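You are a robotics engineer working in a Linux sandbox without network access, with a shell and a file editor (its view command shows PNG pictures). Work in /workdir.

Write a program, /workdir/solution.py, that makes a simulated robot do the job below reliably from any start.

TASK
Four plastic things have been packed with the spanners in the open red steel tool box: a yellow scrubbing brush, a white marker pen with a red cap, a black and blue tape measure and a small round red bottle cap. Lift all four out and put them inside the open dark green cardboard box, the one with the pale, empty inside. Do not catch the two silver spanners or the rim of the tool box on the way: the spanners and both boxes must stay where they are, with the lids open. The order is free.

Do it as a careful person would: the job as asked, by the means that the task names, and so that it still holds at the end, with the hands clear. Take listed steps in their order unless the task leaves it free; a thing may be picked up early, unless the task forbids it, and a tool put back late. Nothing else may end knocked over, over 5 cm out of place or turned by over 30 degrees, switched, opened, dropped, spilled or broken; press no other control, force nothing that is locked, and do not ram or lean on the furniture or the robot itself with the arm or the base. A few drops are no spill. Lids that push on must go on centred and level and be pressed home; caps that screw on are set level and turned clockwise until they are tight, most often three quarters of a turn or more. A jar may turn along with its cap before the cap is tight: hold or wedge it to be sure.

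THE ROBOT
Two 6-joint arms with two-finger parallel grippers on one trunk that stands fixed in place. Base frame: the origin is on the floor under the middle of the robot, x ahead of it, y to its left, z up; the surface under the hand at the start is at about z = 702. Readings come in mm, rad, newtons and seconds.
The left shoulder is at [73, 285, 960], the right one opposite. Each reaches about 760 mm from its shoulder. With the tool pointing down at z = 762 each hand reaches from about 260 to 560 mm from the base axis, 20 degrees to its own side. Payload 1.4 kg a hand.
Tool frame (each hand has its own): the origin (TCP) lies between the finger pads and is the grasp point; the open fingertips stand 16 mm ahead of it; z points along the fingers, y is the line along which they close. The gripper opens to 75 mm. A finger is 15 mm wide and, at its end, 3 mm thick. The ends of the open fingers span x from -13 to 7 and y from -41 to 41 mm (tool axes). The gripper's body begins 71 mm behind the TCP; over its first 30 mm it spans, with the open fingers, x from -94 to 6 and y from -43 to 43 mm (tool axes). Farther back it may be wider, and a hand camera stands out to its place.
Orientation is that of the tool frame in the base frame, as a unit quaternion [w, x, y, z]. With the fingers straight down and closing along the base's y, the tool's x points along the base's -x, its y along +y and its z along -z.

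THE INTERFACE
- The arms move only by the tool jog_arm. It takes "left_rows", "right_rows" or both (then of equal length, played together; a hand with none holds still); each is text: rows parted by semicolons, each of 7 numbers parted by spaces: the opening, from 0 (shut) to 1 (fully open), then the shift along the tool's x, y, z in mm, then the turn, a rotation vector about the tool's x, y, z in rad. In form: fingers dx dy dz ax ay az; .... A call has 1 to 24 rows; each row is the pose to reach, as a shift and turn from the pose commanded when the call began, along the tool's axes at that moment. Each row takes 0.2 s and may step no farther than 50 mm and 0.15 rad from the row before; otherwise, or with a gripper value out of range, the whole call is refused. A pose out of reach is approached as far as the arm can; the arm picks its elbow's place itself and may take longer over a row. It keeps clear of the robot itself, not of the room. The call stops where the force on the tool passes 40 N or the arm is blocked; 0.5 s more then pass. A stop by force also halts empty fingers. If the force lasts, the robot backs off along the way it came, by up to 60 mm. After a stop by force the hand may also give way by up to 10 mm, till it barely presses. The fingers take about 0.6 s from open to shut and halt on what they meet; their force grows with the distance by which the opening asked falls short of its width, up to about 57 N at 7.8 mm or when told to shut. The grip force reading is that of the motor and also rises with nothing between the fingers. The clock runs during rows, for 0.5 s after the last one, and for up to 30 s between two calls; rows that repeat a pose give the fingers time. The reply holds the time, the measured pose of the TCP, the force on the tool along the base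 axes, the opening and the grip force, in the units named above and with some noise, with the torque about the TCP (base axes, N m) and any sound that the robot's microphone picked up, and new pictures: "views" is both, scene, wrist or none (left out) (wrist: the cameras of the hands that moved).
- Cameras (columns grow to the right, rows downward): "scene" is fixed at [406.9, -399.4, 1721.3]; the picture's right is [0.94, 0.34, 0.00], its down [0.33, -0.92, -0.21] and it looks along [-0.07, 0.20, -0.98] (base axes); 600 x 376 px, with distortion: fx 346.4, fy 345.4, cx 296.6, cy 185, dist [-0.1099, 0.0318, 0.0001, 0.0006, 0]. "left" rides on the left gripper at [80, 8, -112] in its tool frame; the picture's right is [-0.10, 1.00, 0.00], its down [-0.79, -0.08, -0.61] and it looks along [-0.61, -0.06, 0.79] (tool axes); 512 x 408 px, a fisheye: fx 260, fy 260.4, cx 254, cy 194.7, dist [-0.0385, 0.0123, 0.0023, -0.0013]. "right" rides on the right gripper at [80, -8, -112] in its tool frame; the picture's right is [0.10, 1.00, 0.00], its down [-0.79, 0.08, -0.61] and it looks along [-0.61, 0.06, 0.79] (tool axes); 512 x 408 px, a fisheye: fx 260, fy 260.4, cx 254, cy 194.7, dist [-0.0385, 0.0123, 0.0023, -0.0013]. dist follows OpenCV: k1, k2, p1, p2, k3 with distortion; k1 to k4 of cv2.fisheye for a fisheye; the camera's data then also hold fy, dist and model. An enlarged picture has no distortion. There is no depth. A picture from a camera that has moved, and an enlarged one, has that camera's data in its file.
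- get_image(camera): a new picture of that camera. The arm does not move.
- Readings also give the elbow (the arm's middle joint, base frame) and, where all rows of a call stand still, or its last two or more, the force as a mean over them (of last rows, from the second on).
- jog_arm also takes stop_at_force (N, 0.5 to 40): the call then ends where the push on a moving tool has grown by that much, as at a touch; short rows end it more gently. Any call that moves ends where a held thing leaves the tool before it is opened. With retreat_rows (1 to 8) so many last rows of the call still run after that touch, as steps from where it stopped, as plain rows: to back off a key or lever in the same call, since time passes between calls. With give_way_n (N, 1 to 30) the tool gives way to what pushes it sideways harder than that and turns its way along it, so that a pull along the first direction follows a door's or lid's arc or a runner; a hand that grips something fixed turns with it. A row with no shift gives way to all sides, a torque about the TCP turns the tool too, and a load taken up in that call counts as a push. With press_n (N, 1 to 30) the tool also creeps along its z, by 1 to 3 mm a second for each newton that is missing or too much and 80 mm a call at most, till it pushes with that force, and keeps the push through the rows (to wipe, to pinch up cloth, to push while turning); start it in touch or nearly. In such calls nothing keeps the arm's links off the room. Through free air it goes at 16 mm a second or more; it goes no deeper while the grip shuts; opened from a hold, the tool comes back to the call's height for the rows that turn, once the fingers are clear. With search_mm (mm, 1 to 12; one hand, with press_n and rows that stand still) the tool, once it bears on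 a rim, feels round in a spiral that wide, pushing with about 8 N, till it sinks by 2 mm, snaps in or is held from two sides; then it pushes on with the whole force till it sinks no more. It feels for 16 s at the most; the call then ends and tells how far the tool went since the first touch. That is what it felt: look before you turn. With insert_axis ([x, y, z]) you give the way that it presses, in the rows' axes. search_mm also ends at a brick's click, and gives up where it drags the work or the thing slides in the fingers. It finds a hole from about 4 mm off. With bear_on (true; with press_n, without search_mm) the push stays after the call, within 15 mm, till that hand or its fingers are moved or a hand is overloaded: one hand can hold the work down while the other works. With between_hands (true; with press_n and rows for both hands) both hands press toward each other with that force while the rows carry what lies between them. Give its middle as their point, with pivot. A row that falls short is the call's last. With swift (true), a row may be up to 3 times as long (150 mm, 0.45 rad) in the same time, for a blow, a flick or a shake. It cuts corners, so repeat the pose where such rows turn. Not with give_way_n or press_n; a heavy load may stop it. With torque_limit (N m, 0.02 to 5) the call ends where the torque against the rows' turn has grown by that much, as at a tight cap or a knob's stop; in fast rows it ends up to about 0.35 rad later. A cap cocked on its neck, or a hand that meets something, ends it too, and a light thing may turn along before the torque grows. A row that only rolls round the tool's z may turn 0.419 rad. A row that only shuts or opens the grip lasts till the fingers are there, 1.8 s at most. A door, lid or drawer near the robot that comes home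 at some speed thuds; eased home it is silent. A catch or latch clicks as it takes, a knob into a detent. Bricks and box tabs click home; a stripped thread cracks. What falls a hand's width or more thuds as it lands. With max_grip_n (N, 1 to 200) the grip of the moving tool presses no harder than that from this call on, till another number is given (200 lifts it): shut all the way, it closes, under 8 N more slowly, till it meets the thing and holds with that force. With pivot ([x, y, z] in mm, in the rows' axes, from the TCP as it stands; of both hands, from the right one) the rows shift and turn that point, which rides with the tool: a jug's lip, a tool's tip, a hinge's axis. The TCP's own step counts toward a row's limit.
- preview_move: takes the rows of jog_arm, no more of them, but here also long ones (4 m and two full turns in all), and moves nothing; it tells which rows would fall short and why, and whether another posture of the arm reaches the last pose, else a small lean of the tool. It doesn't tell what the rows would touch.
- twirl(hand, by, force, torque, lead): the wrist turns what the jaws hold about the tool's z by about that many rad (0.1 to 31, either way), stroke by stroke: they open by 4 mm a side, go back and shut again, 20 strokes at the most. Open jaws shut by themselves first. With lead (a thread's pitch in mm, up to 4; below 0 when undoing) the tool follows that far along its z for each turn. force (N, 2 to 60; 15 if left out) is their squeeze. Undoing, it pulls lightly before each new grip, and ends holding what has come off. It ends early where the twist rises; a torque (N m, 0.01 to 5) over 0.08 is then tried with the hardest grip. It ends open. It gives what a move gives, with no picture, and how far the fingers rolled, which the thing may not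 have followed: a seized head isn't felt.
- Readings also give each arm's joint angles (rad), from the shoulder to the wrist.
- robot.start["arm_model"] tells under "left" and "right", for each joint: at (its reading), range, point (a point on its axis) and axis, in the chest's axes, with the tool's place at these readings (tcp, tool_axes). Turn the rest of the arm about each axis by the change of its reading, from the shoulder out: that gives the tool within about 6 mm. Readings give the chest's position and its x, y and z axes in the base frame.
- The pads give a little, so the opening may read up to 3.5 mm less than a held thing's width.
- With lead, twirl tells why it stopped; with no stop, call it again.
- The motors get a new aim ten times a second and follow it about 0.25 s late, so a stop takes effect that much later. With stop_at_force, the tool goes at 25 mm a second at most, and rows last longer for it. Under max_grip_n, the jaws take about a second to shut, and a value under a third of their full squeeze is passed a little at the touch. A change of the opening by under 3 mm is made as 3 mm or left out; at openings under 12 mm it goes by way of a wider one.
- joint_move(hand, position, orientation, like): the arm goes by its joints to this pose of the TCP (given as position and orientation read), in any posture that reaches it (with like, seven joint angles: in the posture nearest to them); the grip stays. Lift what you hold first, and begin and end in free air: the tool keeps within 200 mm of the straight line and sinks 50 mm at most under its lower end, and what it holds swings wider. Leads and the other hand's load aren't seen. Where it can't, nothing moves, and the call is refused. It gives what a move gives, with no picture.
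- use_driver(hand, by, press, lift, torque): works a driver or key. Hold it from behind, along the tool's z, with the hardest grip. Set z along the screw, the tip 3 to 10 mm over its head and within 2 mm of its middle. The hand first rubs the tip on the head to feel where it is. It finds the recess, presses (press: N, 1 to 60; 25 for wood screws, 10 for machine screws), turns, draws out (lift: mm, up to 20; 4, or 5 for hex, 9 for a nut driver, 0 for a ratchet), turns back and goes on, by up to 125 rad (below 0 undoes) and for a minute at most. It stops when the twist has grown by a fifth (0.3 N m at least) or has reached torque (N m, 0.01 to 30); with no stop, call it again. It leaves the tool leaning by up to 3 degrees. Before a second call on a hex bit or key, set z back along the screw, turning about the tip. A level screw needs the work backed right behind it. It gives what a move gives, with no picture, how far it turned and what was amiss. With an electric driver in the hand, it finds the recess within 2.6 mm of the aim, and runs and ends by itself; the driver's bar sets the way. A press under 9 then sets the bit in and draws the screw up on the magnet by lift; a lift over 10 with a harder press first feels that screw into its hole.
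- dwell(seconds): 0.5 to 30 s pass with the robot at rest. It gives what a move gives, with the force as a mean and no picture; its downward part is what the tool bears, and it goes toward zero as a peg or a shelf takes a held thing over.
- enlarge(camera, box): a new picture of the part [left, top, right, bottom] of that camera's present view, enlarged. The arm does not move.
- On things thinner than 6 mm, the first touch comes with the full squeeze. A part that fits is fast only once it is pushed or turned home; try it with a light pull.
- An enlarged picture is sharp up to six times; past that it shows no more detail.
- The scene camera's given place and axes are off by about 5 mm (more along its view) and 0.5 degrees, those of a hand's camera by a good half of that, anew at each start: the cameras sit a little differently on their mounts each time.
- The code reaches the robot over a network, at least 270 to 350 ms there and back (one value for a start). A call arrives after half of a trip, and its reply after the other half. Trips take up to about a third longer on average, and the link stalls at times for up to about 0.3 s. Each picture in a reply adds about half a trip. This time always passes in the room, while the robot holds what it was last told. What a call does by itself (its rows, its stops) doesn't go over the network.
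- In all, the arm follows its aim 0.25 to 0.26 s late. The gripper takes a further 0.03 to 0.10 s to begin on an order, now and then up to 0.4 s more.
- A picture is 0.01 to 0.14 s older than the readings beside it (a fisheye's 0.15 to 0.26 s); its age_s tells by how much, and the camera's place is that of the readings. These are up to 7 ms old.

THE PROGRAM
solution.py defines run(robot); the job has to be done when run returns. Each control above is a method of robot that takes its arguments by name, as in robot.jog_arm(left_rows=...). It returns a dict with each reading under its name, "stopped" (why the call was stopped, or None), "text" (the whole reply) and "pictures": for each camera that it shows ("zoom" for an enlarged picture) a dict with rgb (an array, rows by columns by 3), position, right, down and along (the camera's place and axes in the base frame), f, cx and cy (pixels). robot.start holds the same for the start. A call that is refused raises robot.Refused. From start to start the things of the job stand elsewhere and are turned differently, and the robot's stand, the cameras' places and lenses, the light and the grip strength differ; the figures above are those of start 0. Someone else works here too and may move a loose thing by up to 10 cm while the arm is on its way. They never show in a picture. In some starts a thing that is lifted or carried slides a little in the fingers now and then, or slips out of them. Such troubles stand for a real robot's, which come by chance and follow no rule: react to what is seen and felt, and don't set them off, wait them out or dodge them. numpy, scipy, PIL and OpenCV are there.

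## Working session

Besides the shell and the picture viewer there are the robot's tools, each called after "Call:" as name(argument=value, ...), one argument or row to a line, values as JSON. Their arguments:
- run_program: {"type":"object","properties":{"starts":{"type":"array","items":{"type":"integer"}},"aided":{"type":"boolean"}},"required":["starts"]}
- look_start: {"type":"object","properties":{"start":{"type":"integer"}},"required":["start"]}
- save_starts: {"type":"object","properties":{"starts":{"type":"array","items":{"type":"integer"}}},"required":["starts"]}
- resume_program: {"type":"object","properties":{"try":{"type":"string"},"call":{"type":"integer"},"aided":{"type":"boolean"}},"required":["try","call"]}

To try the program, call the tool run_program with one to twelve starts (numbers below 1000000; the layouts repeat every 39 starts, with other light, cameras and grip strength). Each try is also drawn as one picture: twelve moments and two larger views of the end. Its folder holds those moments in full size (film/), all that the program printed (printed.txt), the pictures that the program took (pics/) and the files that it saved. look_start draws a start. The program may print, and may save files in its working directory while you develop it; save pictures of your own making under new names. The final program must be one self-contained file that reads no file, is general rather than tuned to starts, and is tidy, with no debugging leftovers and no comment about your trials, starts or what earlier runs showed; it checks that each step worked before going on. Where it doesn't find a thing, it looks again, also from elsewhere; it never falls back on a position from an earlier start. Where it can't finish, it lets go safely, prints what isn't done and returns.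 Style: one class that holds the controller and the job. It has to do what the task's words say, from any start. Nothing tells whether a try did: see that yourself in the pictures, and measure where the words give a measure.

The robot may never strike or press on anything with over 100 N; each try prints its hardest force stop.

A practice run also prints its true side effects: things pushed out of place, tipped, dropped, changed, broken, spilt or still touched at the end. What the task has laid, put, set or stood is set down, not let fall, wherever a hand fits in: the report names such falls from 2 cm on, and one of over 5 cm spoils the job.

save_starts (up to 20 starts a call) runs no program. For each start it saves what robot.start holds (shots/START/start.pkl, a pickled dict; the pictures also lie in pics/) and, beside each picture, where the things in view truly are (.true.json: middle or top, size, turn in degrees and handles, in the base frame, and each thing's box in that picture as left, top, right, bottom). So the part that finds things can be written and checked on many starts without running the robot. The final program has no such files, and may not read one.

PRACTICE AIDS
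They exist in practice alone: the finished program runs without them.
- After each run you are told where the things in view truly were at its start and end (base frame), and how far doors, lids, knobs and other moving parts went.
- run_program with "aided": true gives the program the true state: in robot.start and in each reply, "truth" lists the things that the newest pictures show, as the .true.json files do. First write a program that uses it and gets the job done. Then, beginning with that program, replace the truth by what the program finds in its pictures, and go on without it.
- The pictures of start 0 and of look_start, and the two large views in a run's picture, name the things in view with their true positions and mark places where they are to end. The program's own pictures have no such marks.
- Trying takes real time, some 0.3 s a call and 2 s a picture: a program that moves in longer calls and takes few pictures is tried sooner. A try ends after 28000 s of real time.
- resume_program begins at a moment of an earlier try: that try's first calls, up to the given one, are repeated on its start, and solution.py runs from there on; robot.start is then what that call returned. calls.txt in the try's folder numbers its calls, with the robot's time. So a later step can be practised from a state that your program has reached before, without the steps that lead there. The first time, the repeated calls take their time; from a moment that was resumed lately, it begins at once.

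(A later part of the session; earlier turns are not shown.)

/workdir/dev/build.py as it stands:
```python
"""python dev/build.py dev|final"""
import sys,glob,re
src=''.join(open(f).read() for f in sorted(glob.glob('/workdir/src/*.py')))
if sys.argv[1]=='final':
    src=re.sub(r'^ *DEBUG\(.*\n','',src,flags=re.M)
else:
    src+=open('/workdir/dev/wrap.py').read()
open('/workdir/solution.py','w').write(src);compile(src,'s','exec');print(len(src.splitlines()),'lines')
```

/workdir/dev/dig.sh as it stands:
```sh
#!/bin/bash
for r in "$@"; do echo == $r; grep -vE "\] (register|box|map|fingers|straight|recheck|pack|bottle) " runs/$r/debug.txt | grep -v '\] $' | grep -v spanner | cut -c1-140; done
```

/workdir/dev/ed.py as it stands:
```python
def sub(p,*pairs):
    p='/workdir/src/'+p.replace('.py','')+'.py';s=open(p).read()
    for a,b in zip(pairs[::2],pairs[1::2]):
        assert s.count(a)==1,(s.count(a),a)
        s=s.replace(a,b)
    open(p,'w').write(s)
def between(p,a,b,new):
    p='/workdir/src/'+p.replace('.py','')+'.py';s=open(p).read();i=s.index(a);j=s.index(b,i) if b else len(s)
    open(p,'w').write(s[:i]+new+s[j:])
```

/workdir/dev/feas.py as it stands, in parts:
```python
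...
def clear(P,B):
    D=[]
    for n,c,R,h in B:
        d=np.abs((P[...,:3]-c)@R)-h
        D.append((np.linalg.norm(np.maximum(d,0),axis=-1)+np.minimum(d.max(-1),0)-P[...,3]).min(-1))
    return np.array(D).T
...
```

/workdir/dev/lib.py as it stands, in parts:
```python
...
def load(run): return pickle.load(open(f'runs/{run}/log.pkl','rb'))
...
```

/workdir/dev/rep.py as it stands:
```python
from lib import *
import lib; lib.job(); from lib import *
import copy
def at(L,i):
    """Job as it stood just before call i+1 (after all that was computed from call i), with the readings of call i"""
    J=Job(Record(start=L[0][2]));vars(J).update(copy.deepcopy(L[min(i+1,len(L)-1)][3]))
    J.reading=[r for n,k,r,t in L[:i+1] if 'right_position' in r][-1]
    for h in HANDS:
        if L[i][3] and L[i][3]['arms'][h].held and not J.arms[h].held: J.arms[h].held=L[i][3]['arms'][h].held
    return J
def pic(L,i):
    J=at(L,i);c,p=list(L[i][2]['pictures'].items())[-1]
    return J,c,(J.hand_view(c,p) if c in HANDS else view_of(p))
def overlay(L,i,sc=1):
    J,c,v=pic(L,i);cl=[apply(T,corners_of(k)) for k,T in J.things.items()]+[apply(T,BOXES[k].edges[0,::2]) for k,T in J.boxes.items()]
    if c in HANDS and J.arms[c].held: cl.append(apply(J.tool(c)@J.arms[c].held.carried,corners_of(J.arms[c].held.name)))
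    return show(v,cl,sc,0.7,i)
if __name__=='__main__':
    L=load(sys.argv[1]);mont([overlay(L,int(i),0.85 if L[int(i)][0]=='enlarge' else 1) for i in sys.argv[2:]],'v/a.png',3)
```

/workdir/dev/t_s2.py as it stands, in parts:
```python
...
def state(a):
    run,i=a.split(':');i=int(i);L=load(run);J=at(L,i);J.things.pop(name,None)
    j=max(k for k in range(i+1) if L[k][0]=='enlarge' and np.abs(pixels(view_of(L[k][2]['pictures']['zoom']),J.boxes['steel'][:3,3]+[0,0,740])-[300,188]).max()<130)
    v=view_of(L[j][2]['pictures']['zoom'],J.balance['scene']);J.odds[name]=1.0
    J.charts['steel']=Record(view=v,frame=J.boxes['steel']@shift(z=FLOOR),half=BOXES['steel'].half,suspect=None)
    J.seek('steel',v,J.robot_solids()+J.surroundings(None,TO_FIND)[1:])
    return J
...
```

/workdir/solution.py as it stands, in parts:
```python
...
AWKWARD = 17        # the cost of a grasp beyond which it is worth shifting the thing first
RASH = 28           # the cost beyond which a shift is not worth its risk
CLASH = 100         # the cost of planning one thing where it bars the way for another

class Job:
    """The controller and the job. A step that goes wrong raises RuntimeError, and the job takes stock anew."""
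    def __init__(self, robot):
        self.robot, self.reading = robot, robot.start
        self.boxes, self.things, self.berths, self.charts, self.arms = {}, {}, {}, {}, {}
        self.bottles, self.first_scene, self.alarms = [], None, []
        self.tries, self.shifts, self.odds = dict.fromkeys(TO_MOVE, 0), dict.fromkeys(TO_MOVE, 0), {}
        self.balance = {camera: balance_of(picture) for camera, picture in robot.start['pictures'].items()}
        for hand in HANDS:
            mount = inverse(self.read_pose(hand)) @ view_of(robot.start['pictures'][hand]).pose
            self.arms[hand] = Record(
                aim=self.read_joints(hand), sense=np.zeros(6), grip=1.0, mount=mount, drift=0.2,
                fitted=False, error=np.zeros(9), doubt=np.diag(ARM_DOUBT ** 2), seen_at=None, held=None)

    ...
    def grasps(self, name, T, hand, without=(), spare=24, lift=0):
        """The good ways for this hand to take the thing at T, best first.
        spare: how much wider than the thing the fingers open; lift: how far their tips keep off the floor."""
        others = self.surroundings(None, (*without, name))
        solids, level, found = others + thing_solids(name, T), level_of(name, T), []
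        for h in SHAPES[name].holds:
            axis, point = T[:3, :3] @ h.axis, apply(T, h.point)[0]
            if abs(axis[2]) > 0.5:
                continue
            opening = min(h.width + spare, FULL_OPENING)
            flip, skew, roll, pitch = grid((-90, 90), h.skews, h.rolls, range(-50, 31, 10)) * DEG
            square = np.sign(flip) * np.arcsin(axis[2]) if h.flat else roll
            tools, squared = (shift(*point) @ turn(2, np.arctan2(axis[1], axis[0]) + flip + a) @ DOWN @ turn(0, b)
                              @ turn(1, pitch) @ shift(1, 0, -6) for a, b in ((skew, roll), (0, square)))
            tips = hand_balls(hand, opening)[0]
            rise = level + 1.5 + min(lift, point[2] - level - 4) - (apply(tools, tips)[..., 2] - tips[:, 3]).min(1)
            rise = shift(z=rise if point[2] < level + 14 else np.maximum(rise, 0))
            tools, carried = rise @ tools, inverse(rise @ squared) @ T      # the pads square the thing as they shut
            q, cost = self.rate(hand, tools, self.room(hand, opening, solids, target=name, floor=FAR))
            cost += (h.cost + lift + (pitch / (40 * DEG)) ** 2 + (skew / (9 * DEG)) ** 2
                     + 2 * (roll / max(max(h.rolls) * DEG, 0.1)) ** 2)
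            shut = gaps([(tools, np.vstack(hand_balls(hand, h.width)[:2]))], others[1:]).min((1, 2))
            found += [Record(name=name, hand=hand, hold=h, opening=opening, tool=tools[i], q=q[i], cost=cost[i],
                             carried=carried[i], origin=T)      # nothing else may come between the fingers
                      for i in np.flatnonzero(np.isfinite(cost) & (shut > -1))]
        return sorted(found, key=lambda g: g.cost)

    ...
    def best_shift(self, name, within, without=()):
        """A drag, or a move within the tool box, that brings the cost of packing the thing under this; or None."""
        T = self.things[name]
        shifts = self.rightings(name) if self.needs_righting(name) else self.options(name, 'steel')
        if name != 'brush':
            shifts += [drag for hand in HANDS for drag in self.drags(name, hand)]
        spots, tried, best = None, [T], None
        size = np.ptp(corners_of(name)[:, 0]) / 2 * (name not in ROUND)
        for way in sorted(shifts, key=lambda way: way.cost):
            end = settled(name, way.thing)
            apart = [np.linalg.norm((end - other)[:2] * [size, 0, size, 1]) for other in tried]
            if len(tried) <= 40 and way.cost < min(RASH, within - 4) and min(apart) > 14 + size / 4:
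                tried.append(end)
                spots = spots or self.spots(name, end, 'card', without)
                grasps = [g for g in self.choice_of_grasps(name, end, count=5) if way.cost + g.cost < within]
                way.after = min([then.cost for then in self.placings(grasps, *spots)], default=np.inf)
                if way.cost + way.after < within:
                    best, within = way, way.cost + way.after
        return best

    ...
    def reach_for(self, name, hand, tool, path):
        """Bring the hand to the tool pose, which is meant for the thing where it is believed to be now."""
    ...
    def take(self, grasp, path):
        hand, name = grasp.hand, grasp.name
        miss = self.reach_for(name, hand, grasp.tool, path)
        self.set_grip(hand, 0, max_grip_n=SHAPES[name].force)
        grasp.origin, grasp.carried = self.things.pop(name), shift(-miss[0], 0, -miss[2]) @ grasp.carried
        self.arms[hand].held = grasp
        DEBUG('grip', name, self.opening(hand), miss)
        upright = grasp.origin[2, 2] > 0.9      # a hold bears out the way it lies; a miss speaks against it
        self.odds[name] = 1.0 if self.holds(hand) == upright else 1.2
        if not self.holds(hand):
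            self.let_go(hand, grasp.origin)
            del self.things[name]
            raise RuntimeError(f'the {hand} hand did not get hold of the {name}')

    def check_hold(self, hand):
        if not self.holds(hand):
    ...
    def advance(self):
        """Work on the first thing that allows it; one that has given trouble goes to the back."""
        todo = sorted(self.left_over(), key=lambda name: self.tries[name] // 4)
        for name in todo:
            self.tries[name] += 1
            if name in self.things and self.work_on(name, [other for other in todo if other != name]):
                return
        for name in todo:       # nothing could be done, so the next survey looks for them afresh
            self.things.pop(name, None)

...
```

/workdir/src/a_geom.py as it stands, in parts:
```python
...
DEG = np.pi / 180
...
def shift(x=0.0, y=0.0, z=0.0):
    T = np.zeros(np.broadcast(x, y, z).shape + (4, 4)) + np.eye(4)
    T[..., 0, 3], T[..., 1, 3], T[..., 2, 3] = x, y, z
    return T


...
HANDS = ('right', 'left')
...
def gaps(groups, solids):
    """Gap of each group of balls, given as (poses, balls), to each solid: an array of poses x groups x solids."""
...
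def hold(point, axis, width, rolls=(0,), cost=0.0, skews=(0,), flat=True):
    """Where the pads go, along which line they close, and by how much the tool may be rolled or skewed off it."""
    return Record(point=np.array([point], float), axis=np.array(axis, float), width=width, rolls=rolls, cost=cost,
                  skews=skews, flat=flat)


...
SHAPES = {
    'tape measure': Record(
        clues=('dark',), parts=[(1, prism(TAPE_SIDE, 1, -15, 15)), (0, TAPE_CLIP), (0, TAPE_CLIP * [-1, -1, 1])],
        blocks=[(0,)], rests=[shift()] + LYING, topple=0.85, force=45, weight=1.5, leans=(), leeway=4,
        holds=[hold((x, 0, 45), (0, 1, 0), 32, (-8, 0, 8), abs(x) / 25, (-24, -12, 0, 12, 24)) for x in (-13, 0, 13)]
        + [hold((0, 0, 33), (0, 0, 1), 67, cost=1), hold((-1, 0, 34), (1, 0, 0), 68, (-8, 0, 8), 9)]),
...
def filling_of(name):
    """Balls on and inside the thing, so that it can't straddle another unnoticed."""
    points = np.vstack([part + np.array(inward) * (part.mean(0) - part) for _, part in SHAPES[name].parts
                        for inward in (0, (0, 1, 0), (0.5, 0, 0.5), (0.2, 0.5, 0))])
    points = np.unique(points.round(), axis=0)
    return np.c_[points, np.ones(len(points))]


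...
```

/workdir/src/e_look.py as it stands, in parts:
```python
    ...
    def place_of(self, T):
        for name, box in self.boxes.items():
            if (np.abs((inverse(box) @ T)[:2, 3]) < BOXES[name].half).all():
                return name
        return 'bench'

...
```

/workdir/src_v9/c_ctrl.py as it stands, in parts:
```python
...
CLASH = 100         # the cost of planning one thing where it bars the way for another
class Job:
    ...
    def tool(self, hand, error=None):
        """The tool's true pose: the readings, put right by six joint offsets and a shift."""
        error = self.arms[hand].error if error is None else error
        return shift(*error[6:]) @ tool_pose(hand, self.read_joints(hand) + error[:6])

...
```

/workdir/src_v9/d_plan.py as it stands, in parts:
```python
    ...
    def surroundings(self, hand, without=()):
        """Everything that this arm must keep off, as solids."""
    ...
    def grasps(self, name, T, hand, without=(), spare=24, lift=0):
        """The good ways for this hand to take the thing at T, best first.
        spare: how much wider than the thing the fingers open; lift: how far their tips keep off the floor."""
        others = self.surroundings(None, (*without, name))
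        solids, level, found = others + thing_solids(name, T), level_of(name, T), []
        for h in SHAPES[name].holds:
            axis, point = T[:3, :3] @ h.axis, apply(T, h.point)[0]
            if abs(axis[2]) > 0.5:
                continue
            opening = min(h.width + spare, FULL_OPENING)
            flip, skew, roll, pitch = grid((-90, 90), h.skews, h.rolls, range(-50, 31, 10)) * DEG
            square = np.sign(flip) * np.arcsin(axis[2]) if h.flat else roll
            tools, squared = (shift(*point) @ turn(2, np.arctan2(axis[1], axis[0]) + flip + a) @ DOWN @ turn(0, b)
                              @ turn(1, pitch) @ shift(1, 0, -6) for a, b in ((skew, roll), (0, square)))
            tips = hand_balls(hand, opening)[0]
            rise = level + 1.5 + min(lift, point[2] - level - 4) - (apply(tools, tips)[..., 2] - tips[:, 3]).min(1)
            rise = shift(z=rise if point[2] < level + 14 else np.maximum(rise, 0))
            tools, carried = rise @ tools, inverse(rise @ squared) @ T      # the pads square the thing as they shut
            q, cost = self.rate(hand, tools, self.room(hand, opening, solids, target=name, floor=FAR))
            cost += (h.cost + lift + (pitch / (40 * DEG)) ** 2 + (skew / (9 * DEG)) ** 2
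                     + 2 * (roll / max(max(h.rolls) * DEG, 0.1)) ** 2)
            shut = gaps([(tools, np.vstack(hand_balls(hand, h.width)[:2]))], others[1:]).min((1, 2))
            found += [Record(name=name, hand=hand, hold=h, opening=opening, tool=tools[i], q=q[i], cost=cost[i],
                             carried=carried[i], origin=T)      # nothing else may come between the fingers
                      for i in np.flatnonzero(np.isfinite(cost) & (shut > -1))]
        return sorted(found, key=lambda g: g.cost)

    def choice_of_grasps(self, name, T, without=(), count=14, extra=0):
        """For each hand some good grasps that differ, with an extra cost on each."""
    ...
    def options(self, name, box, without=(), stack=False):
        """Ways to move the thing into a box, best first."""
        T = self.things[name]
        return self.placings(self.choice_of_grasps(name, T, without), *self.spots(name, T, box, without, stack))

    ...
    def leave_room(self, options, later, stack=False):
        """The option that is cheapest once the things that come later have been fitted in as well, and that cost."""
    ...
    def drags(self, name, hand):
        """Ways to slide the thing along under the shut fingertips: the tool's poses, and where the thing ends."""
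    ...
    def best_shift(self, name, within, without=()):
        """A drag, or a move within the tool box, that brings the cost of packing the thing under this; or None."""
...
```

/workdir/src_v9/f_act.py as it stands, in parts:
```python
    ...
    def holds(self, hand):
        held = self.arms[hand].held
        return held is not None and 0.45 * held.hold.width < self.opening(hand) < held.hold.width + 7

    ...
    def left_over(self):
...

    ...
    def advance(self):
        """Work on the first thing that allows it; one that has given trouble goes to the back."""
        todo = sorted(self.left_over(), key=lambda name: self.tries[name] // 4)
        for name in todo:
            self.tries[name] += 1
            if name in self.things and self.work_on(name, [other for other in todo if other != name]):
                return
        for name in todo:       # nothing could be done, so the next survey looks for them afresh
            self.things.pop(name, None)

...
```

```bash
cd /workdir && python dev/build.py dev && cat >> solution.py <<'EOF'

_init = Job.__init__
def _init2(self, robot):
    _init(self, robot)
    self.odds['tape measure'] = 1.0
Job.__init__ = _init2
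EOF
tail -30 solution.py
```

```text
2009 lines
    def __getattr__(s, n):
        def f(**k):
            J = _G.job
            state = copy.deepcopy({key: getattr(J, key) for key in ('boxes', 'things', 'bottles', 'arms')})
            rep = getattr(s.r, n)(**k); s.log.append((n, k, rep, state)); return rep
        return f
def run(robot):
    if set(robot.start.get('pictures') or {}) != {'scene', 'left', 'right'}:
        reps = {c: robot.get_image(camera=c) for c in ('scene', 'left', 'right')}
        st = dict(robot.dwell(seconds=0.5)); st['pictures'] = {c: r['pictures'][c] for c, r in reps.items()}
        class Resumed:
            start = st
            def __getattr__(s, n, r=robot): return getattr(r, n)
        robot = Resumed()
    R = _G.rec = Rec(robot); J = _G.job = Job(R); t0 = time.time(); c0 = time.process_time()
    def say(*a): DEBUG('PRINT', *a); __import__('builtins').print(*a)
    globals()['print'] = lambda *a, **k: __import__('builtins').print(*a, **k) if k else say(*a)
    try:
        J.run()
    except Exception:
        say(traceback.format_exc()[-700:])
    finally:
        DEBUG('end real', round(time.time() - t0), 'cpu', round(time.process_time() - c0))
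        pickle.dump(R.log, open('log.pkl', 'wb'))

_init = Job.__init__
def _init2(self, robot):
    _init(self, robot)
    self.odds['tape measure'] = 1.0
Job.__init__ = _init2
```

Call:
resume_program(
  try="023_start3924",
  call=31,
)

```text
start 3924: the program ran to its end; ended at 1055 s after 165 calls; force stops 0; side effects: none; picture: runs/026_start3924/film.png
truly, at the start (base frame, mm): scrubbing brush middle [659.0, 3.0, 747.0], turned -90.0 degrees; green brake pad box middle [472.0, -316.0, 737.0], turned 173.0 degrees; marker pen middle [539.0, 0.0, 714.0], turned -90.0 degrees; tape measure middle [428.0, 40.0, 738.0], turned -90.0 degrees; lid middle [429.0, -50.0, 716.0], turned -90.0 degrees; spanner middle [604.0, 37.0, 709.0], turned -90.0 degrees; spanner middle [489.0, 10.0, 708.0], turned -90.0 degrees; left tool box latch middle [409.0, -109.0, 764.0], turned to 0.0 degrees (shut 0.0, open 60.0); green brake pad box lid middle [452.0, -476.0, 840.0], turned to 150.0 degrees (shut 0.0, open 150.0); fuel bottle cap middle [650.0, -300.0, 886.0], turned -90.0 degrees; tool box lid middle [549.0, 186.0, 896.0], turned to 100.0 degrees (shut 0.0, open 100.0); fuel bottle middle [650.0, -300.0, 797.0], turned -90.0 degrees; red tool box middle [549.0, 20.0, 740.0], turned 0.0 degrees; right tool box latch middle [689.0, -109.0, 764.0], turned to 0.0 degrees (shut 0.0, open 60.0); crimper anvil middle [569.0, 694.0, 819.0], slid to -0.0 (shut 0.0, open 11.0); rubber mallet middle [444.0, 653.0, 732.0], turned -126.0 degrees
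truly, at the end (base frame, mm): scrubbing brush middle [478.0, -289.0, 769.0], turned -7.0 degrees; green brake pad box middle [472.0, -316.0, 737.0], turned 173.0 degrees; marker pen middle [496.0, -310.0, 714.0], turned 172.0 degrees; tape measure middle [508.0, -46.0, 724.0], turned -168.0 degrees; spanner middle [604.0, 37.0, 709.0], turned -90.0 degrees; spanner middle [486.0, 10.0, 708.0], turned -93.0 degrees; green brake pad box lid middle [452.0, -476.0, 840.0], turned to 150.0 degrees (shut 0.0, open 150.0)
truly, parts that move: left tool box latch turns from 0 (shut) to 60 (open) degrees: 0 at the start, 0 to 0 on the way, 0 at the end; green brake pad box lid turns from 0 (shut) to 150 (open) degrees: 150 at the start, 150 to 150 on the way, 150 at the end; tool box lid turns from 0 (shut) to 100 (open) degrees: 100 at the start, 100 to 100 on the way, 100 at the end; right tool box latch turns from 0 (shut) to 60 (open) degrees: 0 at the start, 0 to 0 on the way, 0 at the end; crimper anvil slides from 0 (shut) to 11 (open) mm: -0 at the start, -0 to -0 on the way, -0 at the end; parts scale tare button slides from 0 (shut) to 2 (open) mm: -0 at the start, -0 to -0 on the way, -0 at the end
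Trouble: the right arm is 31 mm off its path
Trouble: the right arm is 31 mm off its path
Trouble: the right arm is 32 mm off its path
Trouble: the right hand does not get to the tape measure
Trouble: the right hand does not get to the tape measure
Trouble: the right hand does not get to the tape measure
Trouble: the right hand does not get to the tape measure
Trouble: the right hand does not get to the tape measure
Trouble: the right arm is 30 mm off its path
Trouble: the right hand does not get to the tape measure
Trouble: the right arm is 30 mm off its path
Trouble: the right arm is 30 mm off its path
Not in the green box: tape measure
```

```bash
cd /workdir && dev/dig.sh 026_start3924 | head -60; grep -n "register" runs/026_start3924/debug.txt | head -12; cat > /tmp/v1.py <<'EOF'
from rep import *
L=load('026_start3924')
for i in range(4,16):
    n,k,r,t=L[i]
    if 'right_position' in r:
        J=at(L,i);print(i,n,list(r.get('pictures') or {}),J.tool('right')[:3,3].round(1),np.round(r['right_wrist_force'],1),r['right_opening'],r['stopped'])
EOF
./py /tmp/v1.py
```

```text
== 026_start3924
[3 178s] found brush steel [661.6   1.9 705. ] -90.26 1.0
[3 178s] found tape measure steel [511.4 -16.  720. ] 176.51 0.0
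[3 178s] found bottle cap steel [431.5 -51.5 716. ] 12.64 1.0
[3 178s] found marker pen card [ 499.4 -313.8  714.2] 171.51 1.0
[3 178s] move tape measure right 22.74 63.29 width 68 to [ 459.3 -318.6  740. ]
[9 274s] PRINT Trouble: the right arm is 31 mm off its path
[14 284s] move tape measure right 20.54 67.65 width 68 to [ 521.6 -320.3  740. ]
[19 339s] PRINT Trouble: the right arm is 31 mm off its path
[24 348s] move tape measure right 20.54 59.58 width 68 to [ 505.5 -318.5  740. ]
[29 403s] PRINT Trouble: the right arm is 32 mm off its path
[34 414s] move tape measure right 20.53 69.21 width 68 to [ 431.9 -244.   740. ]
[40 472s] PRINT Trouble: the right hand does not get to the tape measure
[45 483s] move bottle cap right 8.3 13.31 width 40 to [ 499.5 -276.9  716. ]
[50 541s] grip bottle cap 38.7 [-0.1  0.6 -0.3]
[55 556s] put bottle cap [-1.8  0.2 -1. ] [-2.3, -0.7, 3.5] 38.7
[61 567s] move brush right 6.21 131.5 width 26 to [ 482.3 -288.   729. ]
[67 612s] grip brush 22.1 [ 1.7  0.9 -0.6]
[68 617s] load [ 4.6 -0.6 -5.8  0.  -3.5] 0.94
[68 617s] landing [-3.5 -4.  -4.2] [43.1 37.4 28.3 19.4 14.9]
[70 623s] put brush [ 0.8 -0.7 -3.2] [-1.2, -0.5, 1.3] 22.1
[76 634s] move tape measure right 19.74 46.57 width 68 to [ 443.4 -386.7  720. ]
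[82 680s] PRINT Trouble: the right hand does not get to the tape measure
[87 691s] move tape measure right 19.74 46.36 width 68 to [ 451.6 -388.3  720. ]
[93 734s] PRINT Trouble: the right hand does not get to the tape measure
[98 745s] move tape measure right 19.74 46.58 width 68 to [ 452.1 -386.9  720. ]
[104 785s] PRINT Trouble: the right hand does not get to the tape measure
[109 796s] move tape measure right 19.72 47.48 width 68 to [ 447.5 -386.1  720. ]
[115 842s] PRINT Trouble: the right hand does not get to the tape measure
[120 852s] move tape measure right 19.73 46.12 width 68 to [ 452.3 -387.2  720. ]
[125 887s] PRINT Trouble: the right arm is 30 mm off its path
[130 897s] move tape measure right 19.73 46.49 width 68 to [ 450.2 -388.2  720. ]
[136 940s] PRINT Trouble: the right hand does not get to the tape measure
[141 950s] move tape measure right 19.73 46.47 width 68 to [ 447.  -386.6  720. ]
[146 988s] PRINT Trouble: the right arm is 30 mm off its path
[151 998s] move tape measure right 19.74 45.82 width 68 to [ 452.  -387.5  720. ]
[156 1043s] PRINT Trouble: the right arm is 30 mm off its path
[161 1053s] PRINT Not in the green box: tape measure
[161 1053s] end real 1170 cpu 551
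14:[5 252s] register 487 [  4.  -10.1  -9.1]
15:[7 267s] register 481 [ 1.3 -0.4 -0.5]
19:[8 271s] register 340 [0.1 1.2 0.2]
33:[17 332s] register 480 [ 0.7 -0.9 -0.1]
37:[18 335s] register 328 [-1.3  1.9 -0.2]
51:[27 396s] register 479 [-0.  -0.   0.1]
55:[28 400s] register 304 [-0.1  0.5  0.3]
69:[37 463s] register 466 [ 1.6 -1.7  0.1]
73:[38 466s] register 320 [-1.3  0.6  0. ]
87:[47 531s] register 468 [ 1.5 -1.4  0.1]
91:[48 535s] register 243 [-0.9  1.5 -0.3]
108:[64 603s] register 316 [-2.3 -2.   0.1]
5 jog_arm ['right'] [507.6 -26.8 891.5] [-4.8 -1.5  0.3] 75.0 None
6 jog_arm [] [507.6 -26.7 891.6] [-4.2 -1.6  0.2] 75.0 None
7 jog_arm ['right'] [531.  -20.4 806.8] [-6.3 -3.3 -0.2] 75.0 None
8 jog_arm ['right'] [518.1 -33.4 758.6] [4.1 1.7 1.6] 75.0 None
9 jog_arm [] [518.  -37.3 753.3] [-1.6  0.8  6.8] 75.0 None
10 jog_arm [] [ 473.2 -386.8  972.9] [-0.6  0.2 -1.5] 75.0 None
11 jog_arm [] [ 136.8 -496.7 1071.3] [ 0.3 -0.7  3. ] 75.0 None
15 jog_arm [] [ 136.4 -496.  1070.4] [-0.7 -0.3  0.4] 75.0 None
```

```bash
cd /workdir && cat > /tmp/v2.py <<'EOF'
import sys; sys.argv=['x','tape measure']
from t_s2 import *
J=state('023_start3924:34');n='tape measure';T=J.things[n]
print({k:v[:3,3].round() for k,v in J.things.items()})
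for hand in HANDS:
    ws=J.drags(n,hand)
    for w in sorted(ws,key=lambda w:w.cost)[:12]:
        gs=J.choice_of_grasps(n,w.thing,count=3)
        print(hand,round(float(w.cost),1),(w.thing-T)[:2,3].round(),[(round(float(g.cost),1),g.hold.width) for g in gs[:2]])
sol=[s for s in J.surroundings(None,(n,)) if s.tag!='floor']
part=np.linspace(0,1,8)[:,None]
for heading in (0,20,40,60):
    things=shift(*(part*65*np.array([np.cos(heading*DEG),np.sin(heading*DEG)])).T)@T
    gap=gaps([(things,filling_of(n))],sol)[:,0]
    print(heading,[(sol[i].tag,gap[:,i].round()) for i in range(len(sol)) if gap[:,i].min()<12])
EOF
./py /tmp/v2.py 2>&1 | cut -c1-400
```

```text
{'brush': array([661.,   2., 705.]), 'bottle cap': array([431., -52., 716.]), 'long spanner': array([606.,  37., 705.]), 'marker pen': array([ 499., -313.,  714.]), 'short spanner': array([488.,   9., 705.]), 'tape measure': array([511., -16., 720.])}
right 36.0 [-20.  35.] [(13.9, 68), (16.2, 68)]
right 36.1 [-7. 39.] [(13.5, 67), (13.8, 68)]
right 36.5 [-32.  56.] [(12.7, 67), (13.2, 68)]
right 37.2 [ 7. 39.] [(4.7, 67), (6.2, 67)]
right 38.8 [-11.  64.] [(13.9, 67), (13.9, 68)]
right inf [31. 26.] [(5.1, 67), (6.7, 67)]
right inf [20. 35.] [(4.0, 67), (8.2, 67)]
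right inf [33. 56.] [(4.1, 67), (5.1, 67)]
right inf [11. 64.] [(4.7, 67), (5.4, 67)]
left 28.9 [33. 56.] [(4.1, 67), (5.1, 67)]
left 36.1 [-20.  35.] [(13.9, 68), (16.2, 68)]
left 36.1 [20. 35.] [(4.0, 67), (8.2, 67)]
left 36.1 [-7. 39.] [(13.5, 67), (13.8, 68)]
left 36.1 [ 7. 39.] [(4.7, 67), (6.2, 67)]
left 36.3 [31. 26.] [(5.1, 67), (6.7, 67)]
left 36.5 [-32.  56.] [(12.7, 67), (13.2, 68)]
left 36.8 [-11.  64.] [(13.9, 67), (13.9, 68)]
left 36.9 [11. 64.] [(4.7, 67), (5.4, 67)]
0 [('long spanner', array([54., 45., 35., 26., 17.,  8.,  1.,  1.], dtype=float32)), ('long spanner', array([44., 35., 25., 16.,  7., -1., -1., -1.], dtype=float32)), ('short spanner', array([ 1.,  1.,  2., 11., 20., 29., 39., 48.], dtype=float32)), ('short spanner', array([-1., -1., -1.,  4., 14., 23., 32., 41.], dtype=float32))]
20 [('long spanner', array([54., 45., 37., 28., 19., 10.,  2.,  1.], dtype=float32)), ('long spanner', array([44., 35., 26., 18.,  9.,  1., -1., -1.], dtype=float32)), ('short spanner', array([ 1.,  1.,  1.,  9., 17., 25., 34., 42.], dtype=float32)), ('short spanner', array([-1., -1., -1.,  4., 13., 21., 30., 39.], dtype=float32))]
40 [('long spanner', array([54., 47., 40., 33., 26., 19., 11.,  5.], dtype=float32)), ('long spanner', array([44., 37., 30., 23., 16., 10.,  7., -0.], dtype=float32)), ('short spanner', array([ 1.,  1.,  1.,  3., 10., 16., 23., 30.], dtype=float32)), ('short spanner', array([-1., -1., -1.,  2.,  8., 17., 26., 35.], dtype=float32))]
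60 [('short spanner', array([ 1.,  1.,  1.,  1.,  1.,  4.,  8., 12.], dtype=float32)), ('short spanner', array([-1., -1., -1., -1.,  5., 10., 18., 27.], dtype=float32))]
```

```bash
cd /workdir && cat > /tmp/e2.py <<'EOF'
from ed import *
sub('c_ctrl', """RASH = 28           # the cost beyond which a shift is not worth its risk
""", """RASH = 26           # the cost beyond which a shift is not worth its risk; each try at the thing adds 2
MISS = 8            # what a hold costs more for each time that it has failed
""")
sub('c_ctrl', "self.bottles, self.first_scene, self.alarms = [], None, []", "self.bottles, self.first_scene, self.alarms, self.misses = [], None, [], []")
sub('d_plan', """                     + 2 * (roll / max(max(h.rolls) * DEG, 0.1)) ** 2)""", """                     + 2 * (roll / max(max(h.rolls) * DEG, 0.1)) ** 2 + MISS * sum(h is m for m in self.misses))""")
sub('d_plan', """        spots, tried, best = None, [T], None
""", """        spots, tried, best, limit = None, [T], None, RASH + 2 * self.tries[name]
""")
sub('d_plan', "way.cost < min(RASH, within - 4)", "way.cost < min(limit, within - 4)")
sub('f_act', """        hand, name = grasp.hand, grasp.name
        miss = self.reach_for(name, hand, grasp.tool, path)
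""", """        hand, name = grasp.hand, grasp.name
        self.misses.append(grasp.hold)      # until it is seen to hold
        miss = self.reach_for(name, hand, grasp.tool, path)
""")
sub('f_act', """            raise RuntimeError(f'the {hand} hand did not get hold of the {name}')
""", """            raise RuntimeError(f'the {hand} hand did not get hold of the {name}')
        self.misses.pop()
""")
EOF
./py /tmp/e2.py && python dev/build.py dev && cat >> solution.py <<'EOF'

_init = Job.__init__
def _init2(self, robot):
    _init(self, robot)
    self.odds['tape measure'] = 1.0
Job.__init__ = _init2
EOF
grep -n RASH dev/*.py | head
```

```text
2012 lines
```

Call:
resume_program(
  try="023_start3924",
  call=31,
)

```text
start 3924: the program ran to its end; ended at 1077 s after 179 calls; force stops 0; side effects: none; picture: runs/027_start3924/film.png
truly, at the start (base frame, mm): scrubbing brush middle [659.0, 3.0, 747.0], turned -90.0 degrees; green brake pad box middle [472.0, -316.0, 737.0], turned 173.0 degrees; marker pen middle [539.0, 0.0, 714.0], turned -90.0 degrees; tape measure middle [428.0, 40.0, 738.0], turned -90.0 degrees; lid middle [429.0, -50.0, 716.0], turned -90.0 degrees; spanner middle [604.0, 37.0, 709.0], turned -90.0 degrees; spanner middle [489.0, 10.0, 708.0], turned -90.0 degrees; left tool box latch middle [409.0, -109.0, 764.0], turned to 0.0 degrees (shut 0.0, open 60.0); green brake pad box lid middle [452.0, -476.0, 840.0], turned to 150.0 degrees (shut 0.0, open 150.0); fuel bottle cap middle [650.0, -300.0, 886.0], turned -90.0 degrees; tool box lid middle [549.0, 186.0, 896.0], turned to 100.0 degrees (shut 0.0, open 100.0); fuel bottle middle [650.0, -300.0, 797.0], turned -90.0 degrees; red tool box middle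 [549.0, 20.0, 740.0], turned 0.0 degrees; right tool box latch middle [689.0, -109.0, 764.0], turned to 0.0 degrees (shut 0.0, open 60.0); crimper anvil middle [569.0, 694.0, 819.0], slid to -0.0 (shut 0.0, open 11.0); rubber mallet middle [444.0, 653.0, 732.0], turned -126.0 degrees
truly, at the end (base frame, mm): scrubbing brush middle [463.0, -354.0, 747.0], turned 173.0 degrees; green brake pad box middle [472.0, -316.0, 737.0], turned 173.0 degrees; marker pen middle [501.0, -321.0, 715.0], turned 168.0 degrees; tape measure middle [506.0, -46.0, 724.0], turned -178.0 degrees; lid middle [501.0, -275.0, 716.0], turned 96.0 degrees; spanner middle [604.0, 37.0, 709.0], turned -90.0 degrees; spanner middle [486.0, 11.0, 708.0], turned -93.0 degrees; green brake pad box lid middle [452.0, -476.0, 840.0], turned to 150.0 degrees (shut 0.0, open 150.0)
truly, parts that move: left tool box latch turns from 0 (shut) to 60 (open) degrees: 0 at the start, 0 to 0 on the way, 0 at the end; green brake pad box lid turns from 0 (shut) to 150 (open) degrees: 150 at the start, 150 to 150 on the way, 150 at the end; tool box lid turns from 0 (shut) to 100 (open) degrees: 100 at the start, 100 to 100 on the way, 100 at the end; right tool box latch turns from 0 (shut) to 60 (open) degrees: 0 at the start, 0 to 0 on the way, 0 at the end; crimper anvil slides from 0 (shut) to 11 (open) mm: -0 at the start, -0 to -0 on the way, -0 at the end; parts scale tare button slides from 0 (shut) to 2 (open) mm: -0 at the start, -0 to -0 on the way, -0 at the end
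Trouble: the right hand does not get to the tape measure
Trouble: the right hand does not get to the tape measure
Trouble: the right hand does not get to the tape measure
Trouble: the right hand does not get to the tape measure
Trouble: the right hand does not get to the tape measure
Trouble: the right hand does not get to the tape measure
Trouble: the right hand does not get to the tape measure
Trouble: the right arm is 31 mm off its path
Trouble: the right hand does not get to the tape measure
Trouble: the right hand does not get to the tape measure
Trouble: the right hand does not get to the tape measure
Not in the green box: tape measure
```

```bash
cd /workdir && dev/dig.sh 027_start3924 | head -50; cat > /tmp/v3.py <<'EOF'
import sys; sys.argv=['x','tape measure']
from t_s2 import *
J=state('023_start3924:34');n='tape measure';T=J.things[n]
for rep in range(3):
  for hand in HANDS:
    ws=J.drags(n,hand)
    print(hand,[(round(float(w.cost),1),tuple((w.thing-T)[:2,3].round())) for w in sorted(ws,key=lambda w:w.cost)[:3]])
J.tries[n]=4;J.misses=[SHAPES[n].holds[-1]]*3
o=J.options(n,'card');print(len(o),o and o[0].cost)
w=J.best_shift(n,o[0].cost+4 if o else CLASH);print(w and (hasattr(w,'tools'),w.cost,w.after))
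EOF
./py /tmp/v3.py 2>&1 | cut -c1-300
```

```text
== 027_start3924
[3 178s] found brush steel [661.7   1.8 705. ] -90.24 1.0
[3 178s] found tape measure steel [511.4 -16.  720. ] 176.55 0.0
[3 178s] found bottle cap steel [431.4 -51.6 716. ] -11.8 1.0
[3 178s] found marker pen card [ 499.4 -313.7  714.2] 171.13 1.0
[3 178s] move tape measure right 22.7 63.2 width 68 to [ 459.2 -318.9  740. ]
[10 280s] PRINT Trouble: the right hand does not get to the tape measure
[15 291s] move tape measure right 28.49 66.98 width 68 to [ 489.4 -316.7  740. ]
[21 347s] PRINT Trouble: the right hand does not get to the tape measure
[26 358s] move tape measure right 36.49 73.03 width 68 to [ 495.8 -257.7  740. ]
[32 416s] PRINT Trouble: the right hand does not get to the tape measure
[37 428s] move tape measure right 44.48 82.98 width 68 to [ 489.4 -316.8  740. ]
[43 484s] PRINT Trouble: the right hand does not get to the tape measure
[48 494s] move bottle cap right 7.82 13.05 width 40 to [ 502.3 -277.3  716. ]
[54 546s] grip bottle cap 39.0 [-0.5 -1.5 -0.8]
[59 561s] put bottle cap [ 0.3 -0.3 -0.9] [-1.9, -0.7, 2.7] 39.0
[66 573s] move brush right 3.41 128.54 width 26 to [ 469.9 -286.7  729. ]
[72 609s] grip brush 24.6 [-0.3 -0.7 -1.1]
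[73 614s] load [-1.3  1.4 -0.6  0.3 -2. ] 0.93
[73 614s] landing [-2.2  0.6  0.1] [49.  45.9 42.7 39.3 35.8]
[74 617s] load [ 1.   0.8 -1.6  0.8 -0.8] 0.95
[74 617s] landing [-3.4  2.4  0.4] [49.  40.7 32.3 22.5 17.1]
[76 621s] put brush [-1.6  0.1 -5.3] [0.0, -0.9, 1.1] 24.4
[82 633s] found brush card [ 459.  -300.8  705. ] 168.39 1.0
[82 633s] move brush right 1.18 16.94 width 26 to [ 462.4 -355.9  705. ]
[89 664s] grip brush 23.1 [-0.3 -0.2 -0.2]
[90 666s] load [-0.5 -4.8  1.9  0.3 -1.2] 0.96
[90 666s] landing [-1.2 -1.9 -0.3] [8.  8.1 8.2 8.3 8.4]
[91 669s] load [-1.3 -3.5  1.  -0.3  0.7] 0.96
[91 669s] landing [ 0.7 -1.   0.3] [8. 8. 8. 8. 8.]
[94 676s] put brush [ 1.8  0.  -2.4] [0.1, 0.8, 0.5] 23.1
[100 687s] found marker pen card [ 504.1 -324.1  714.2] 168.01 1.0
[100 687s] move tape measure right 51.71 95.37 width 68 to [ 497.1 -252.7  744. ]
[106 736s] PRINT Trouble: the right hand does not get to the tape measure
[111 746s] move tape measure right 59.7 102.75 width 68 to [ 497.5 -255.1  744. ]
[117 793s] PRINT Trouble: the right hand does not get to the tape measure
[122 802s] move tape measure right 67.7 110.81 width 68 to [ 497.7 -256.   744. ]
[128 848s] PRINT Trouble: the right hand does not get to the tape measure
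[133 858s] move tape measure right 75.71 118.97 width 68 to [ 495.7 -255.3  744. ]
[138 904s] PRINT Trouble: the right arm is 31 mm off its path
[143 913s] move tape measure right 83.7 127.39 width 68 to [ 497.2 -252.8  744. ]
[148 957s] PRINT Trouble: the right hand does not get to the tape measure
[153 967s] move tape measure right 91.71 135.36 width 68 to [ 470.5 -251.8  744. ]
[159 1012s] PRINT Trouble: the right hand does not get to the tape measure
[164 1022s] move tape measure right 99.7 143.13 width 68 to [ 500.7 -322.5  744. ]
[170 1065s] PRINT Trouble: the right hand does not get to the tape measure
[175 1075s] PRINT Not in the green box: tape measure
[175 1075s] end real 1279 cpu 545
right [(36.0, (np.float64(-20.0), np.float64(35.0))), (36.1, (np.float64(-7.0), np.float64(39.0))), (36.5, (np.float64(-32.0), np.float64(56.0)))]
left [(28.9, (np.float64(33.0), np.float64(56.0))), (36.1, (np.float64(-20.0), np.float64(35.0))), (36.1, (np.float64(20.0), np.float64(35.0)))]
right [(36.0, (np.float64(-20.0), np.float64(35.0))), (36.1, (np.float64(-7.0), np.float64(39.0))), (36.5, (np.float64(-32.0), np.float64(56.0)))]
left [(28.9, (np.float64(33.0), np.float64(56.0))), (36.1, (np.float64(-20.0), np.float64(35.0))), (36.1, (np.float64(20.0), np.float64(35.0)))]
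right [(36.0, (np.float64(-20.0), np.float64(35.0))), (36.1, (np.float64(-7.0), np.float64(39.0))), (36.5, (np.float64(-32.0), np.float64(56.0)))]
left [(28.9, (np.float64(33.0), np.float64(56.0))), (36.1, (np.float64(-20.0), np.float64(35.0))), (36.1, (np.float64(20.0), np.float64(35.0)))]
6 58.062622763878025
None
```

```bash
cd /workdir && cat > /tmp/e3.py <<'EOF'
from ed import *
sub('c_ctrl', """MISS = 8            # what a hold costs more for each time that it has failed
""", "")
sub('d_plan', """ ** 2 + MISS * sum(h is m for m in self.misses))""", """ ** 2)""")
sub('d_plan', """            if abs(axis[2]) > 0.5:
                continue
            opening""", """            if abs(axis[2]) > 0.5 or sum(h is miss for miss in self.misses) > 1:       # it has failed twice
                continue
            opening""")
sub('f_act', """        for name in todo:       # nothing could be done, so the next survey looks for them afresh
""", """        self.misses.clear()
        for name in todo:       # nothing could be done, so the next survey looks for them afresh
""")
EOF
./py /tmp/e3.py && cat > /tmp/v3.py <<'EOF'
import sys; sys.argv=['x','tape measure']
from t_s2 import *
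J=state('023_start3924:34');n='tape measure';T=J.things[n]
J.tries[n]=3;J.misses=[SHAPES[n].holds[-1]]*2
def mv(o,later=()):
    w=J.leave_room(o,later)[0] if later else o[0];print('move',w.grasp.name,w.grasp.hand,w.grasp.hold.width,round(float(w.grasp.cost)),round(float(w.cost)),w.thing[:3,3].round(),J.place_of(w.thing));J.things[w.grasp.name]=w.thing
def dr(w): print('drag',w.hand,round(float(w.cost)),(w.thing-J.things[w.name])[:2,3].round());J.things[w.name]=w.thing
J.move,J.drag=mv,dr
for i in range(7):
    if J.left_over(): J.advance()
print(J.left_over())
EOF
./py /tmp/v3.py 2>&1 | cut -c1-300
```

```text
drag left 29 [33. 56.]
move bottle cap right 40 6 11 [ 497. -274.  716.] card
move brush right 26 3 13 [ 465. -352.  705.] card
move tape measure right 67 4 53 [ 526. -291.  744.] card
[]
```

```bash
cd /workdir && python dev/build.py dev && cat >> solution.py <<'EOF'

_init = Job.__init__
def _init2(self, robot):
    _init(self, robot)
    self.odds['tape measure'] = 1.0
Job.__init__ = _init2
EOF
(./py dev/t_shift.py 18 26 28 32 33 25 55 38 36 8 34 20 29 > /tmp/shift.txt 2>&1 &)
```

```text
2012 lines
```

Call:
resume_program(
  try="023_start3924",
  call=31,
)

```text
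start 3924: the program ran to its end; ended at 742 s after 131 calls; force stops 0; side effects: none; picture: runs/028_start3924/film.png
truly, at the start (base frame, mm): scrubbing brush middle [659.0, 3.0, 747.0], turned -90.0 degrees; green brake pad box middle [472.0, -316.0, 737.0], turned 173.0 degrees; marker pen middle [539.0, 0.0, 714.0], turned -90.0 degrees; tape measure middle [428.0, 40.0, 738.0], turned -90.0 degrees; lid middle [429.0, -50.0, 716.0], turned -90.0 degrees; spanner middle [604.0, 37.0, 709.0], turned -90.0 degrees; spanner middle [489.0, 10.0, 708.0], turned -90.0 degrees; left tool box latch middle [409.0, -109.0, 764.0], turned to 0.0 degrees (shut 0.0, open 60.0); green brake pad box lid middle [452.0, -476.0, 840.0], turned to 150.0 degrees (shut 0.0, open 150.0); fuel bottle cap middle [650.0, -300.0, 886.0], turned -90.0 degrees; tool box lid middle [549.0, 186.0, 896.0], turned to 100.0 degrees (shut 0.0, open 100.0); fuel bottle middle [650.0, -300.0, 797.0], turned -90.0 degrees; red tool box middle [549.0, 20.0, 740.0], turned 0.0 degrees; right tool box latch middle [689.0, -109.0, 764.0], turned to 0.0 degrees (shut 0.0, open 60.0); crimper anvil middle [569.0, 694.0, 819.0], slid to -0.0 (shut 0.0, open 11.0); rubber mallet middle [444.0, 653.0, 732.0], turned -126.0 degrees
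truly, at the end (base frame, mm): scrubbing brush middle [472.0, -301.0, 747.0], turned 154.0 degrees; green brake pad box middle [473.0, -314.0, 737.0], turned 173.0 degrees; marker pen middle [448.0, -340.0, 714.0], turned 158.0 degrees; tape measure middle [532.0, -17.0, 721.0], turned 175.0 degrees; lid middle [536.0, -277.0, 716.0], turned 100.0 degrees; spanner middle [604.0, 37.0, 709.0], turned -90.0 degrees; spanner middle [486.0, 11.0, 708.0], turned -93.0 degrees; green brake pad box lid middle [453.0, -474.0, 840.0], turned to 150.0 degrees (shut 0.0, open 150.0)
truly, parts that move: left tool box latch turns from 0 (shut) to 60 (open) degrees: 0 at the start, 0 to 0 on the way, 0 at the end; green brake pad box lid turns from 0 (shut) to 150 (open) degrees: 150 at the start, 150 to 150 on the way, 150 at the end; tool box lid turns from 0 (shut) to 100 (open) degrees: 100 at the start, 100 to 100 on the way, 100 at the end; right tool box latch turns from 0 (shut) to 60 (open) degrees: 0 at the start, 0 to 0 on the way, 0 at the end; crimper anvil slides from 0 (shut) to 11 (open) mm: -0 at the start, -0 to -0 on the way, -0 at the end; parts scale tare button slides from 0 (shut) to 2 (open) mm: -0 at the start, -0 to -0 on the way, -0 at the end
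Trouble: the right hand does not get to the tape measure
Trouble: the right hand does not get to the tape measure
Not in the green box: tape measure
```

```bash
cd /workdir && dev/dig.sh 028_start3924 | head -60; cat /tmp/shift.txt | cut -c1-260
```

```text
== 028_start3924
[3 178s] found brush steel [661.6   1.9 705. ] -90.35 1.0
[3 178s] found tape measure steel [511.4 -16.  720. ] 176.51 0.0
[3 178s] found bottle cap steel [431.5 -51.5 716. ] 12.64 1.0
[3 178s] found marker pen card [ 499.5 -313.6  714.2] 171.33 1.0
[3 178s] move tape measure right 22.75 36.35 width 68 to [ 449.  -384.6  720. ]
[10 254s] PRINT Trouble: the right hand does not get to the tape measure
[15 264s] move tape measure right 20.56 77.39 width 68 to [ 512.2 -270.5  740. ]
[21 317s] PRINT Trouble: the right hand does not get to the tape measure
[26 327s] drag tape measure left 28.63 4.99 [32.5 56.3] [16.6 16.6]
[43 387s] found tape measure steel [537.4  14.9 720. ] 175.39 0.0
[43 387s] move marker pen right 2.83 6.6 width 16.5 to [ 453.  -346.8  714.2]
[48 418s] grip marker pen 15.9 [-1.7  0.7 -0.2]
[52 427s] put marker pen [ 0.   0.2 -0.9] [-0.5, 0.2, 3.1] 15.7
[58 437s] move bottle cap right 6.35 13.06 width 40 to [ 541.2 -277.   716. ]
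[63 491s] grip bottle cap 38.7 [-0.1  1.4 -0.2]
[68 506s] put bottle cap [-0.8  0.2 -2.1] [-4.6, -1.0, 2.8] 38.7
[74 517s] move brush right 3.41 9.41 width 26 to [ 473.2 -306.5  705. ]
[81 564s] grip brush 24.4 [-0.3  1.3  0.8]
[82 570s] load [ -4.1   2.   -1.6   1.6 -13.4] 0.95
[82 570s] landing [-14.2   2.1  -0. ] [8.8 6.9 6.5 6.5 6.6]
[83 573s] load [ 0.3  0.5  0.5 -0.3 -0.5] 0.96
[83 573s] landing [-3.9 -0.1 -0.2] [9.1 8.  7.4 7.1 6.9]
[85 578s] put brush [ 1.   0.3 -2.8] [0.3, -0.8, 0.2] 22.8
[91 589s] move brush right 1.12 6.05 width 26 to [ 474.2 -306.9  705. ]
[96 623s] grip brush 25.5 [-1.1  0.5 -0.5]
[97 624s] load [-0.9  0.7 -1.8  0.7 -0. ] 0.96
[97 624s] landing [-0.2  1.8 -0.6] [6.1 6.1 6.2 6.2 6.2]
[100 630s] put brush [ 0.7  1.  -1.7] [-0.7, 0.2, 0.9] 25.6
[109 642s] found tape measure steel [537.4  14.8 720. ] 175.11 0.0
[112 642s] found tape measure steel [537.3  14.9 720. ] 175.37 0.0
[115 642s] found tape measure steel [537.4  14.8 720. ] 175.39 0.0
[118 642s] found tape measure steel [537.3  14.8 720. ] 175.47 0.0
[121 642s] found tape measure steel [537.4  14.8 720. ] 175.51 0.0
[124 642s] found tape measure steel [537.5  14.8 720. ] 175.15 0.0
[127 642s] found tape measure steel [537.4  14.8 720. ] 175.24 0.0
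[127 642s] PRINT Not in the green box: tape measure
[127 642s] end real 944 cpu 328
18 | mark r16 10+2 | tape r68 13+4 | drag bott l 5>8 | bott r40 4+10 r20 | brus r26 5+8 r22 [10,8]  167s
26 | mark r16 9+6 | tape r68 13+5 | drag bott r 3>7 | bott r40 2+8 r20 | brus r26 1+8 r11 [9,8]  166s
28 | mark r16 6+5 | tape r68 14+5 | drag bott l 4>7 | bott r40 5+13 r20 | brus r26 4+7 r22 [10,10]  173s
32 | mark r16 9+5 r19 | tape r32 14+4 | drag bott l 2>7 | bott r40 4+6 r10 | brus l26 3+10 r22 [11,7]  149s
33 | mark l16 6+6 r26 | drag tape l 1>10 | clash tape r32 12+19 | drag bott l 3>8 | bott l40 2+39 r10 RISE20 | brus l26 12+28 r22 [4,2]  143s
25 | mark r16 17+7 r25 | tape r32 5+4 | bott r40 10+6 r10 | brus l26 8+4 r45 RELAY | brus r26 5+13 r32 [8,5]  102s
55 | mark r16 16+2 r12 | tape r68 14+5 | drag bott l 4>6 | bott r40 4+8 r10 | brus r26 6+12 r32 [10,7]  183s
38 | mark r16 11+5 r13 | tape r32 13+4 | drag bott l 2>6 | bott r40 2+6 r10 | brus l26 4+10 r22 [9,7]  158s
36 | mark l16 11+10 r38 | tape r68 14+5 | bott l40 11+12 r20 | brus l26 5+18 r32 [7,5]  95s
8 | mark r16 9+10 r12 | tape r32 4+2 | bott r40 4+5 r10 | brus l26 5+16 r45 [8,5]  107s
34 | mark l16 4+5 r19 | tape l32 1+4 | bott l40 5+10 r10 | brus l26 4+14 r32 [8,6]  124s
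20 | mark l16 5+10 r19 | tape l32 1+6 | bott l40 5+14 | brus l26 4+11 r33 [8,6]  124s
29 | mark r16 7+9 r14 | tape r32 6+5 | bott r40 4+7 r20 | brus r26 7+10 r45 [8,8]  111s
```

```bash
cd /workdir && cat > /tmp/e4.py <<'EOF'
from ed import *
sub('f_act', "key=lambda name: self.tries[name] // 4)", "key=lambda name: (self.tries[name] - self.shifts[name]) // 4)")
EOF
./py /tmp/e4.py && python dev/build.py dev && cat >> solution.py <<'EOF'

_init = Job.__init__
def _init2(self, robot):
    _init(self, robot)
    self.odds['tape measure'] = 1.0
Job.__init__ = _init2
EOF
grep -n "" runs/028_start3924/calls.txt | sed -n 68,80p | cut -c1-120
```

```text
2012 lines
68:68 366.4 s jog_arm
69:69 367.9 s jog_arm
70:70 369.4 s jog_arm
71:71 371.5 s jog_arm
72:72 375.0 s jog_arm
73:73 377.2 s jog_arm
74:74 383.0 s jog_arm
75:75 386.7 s jog_arm
76:76 387.1 s get_image
77:77 387.7 s enlarge
78:78 388.9 s enlarge
79:79 403.5 s jog_arm
80:80 410.4 s jog_arm
```

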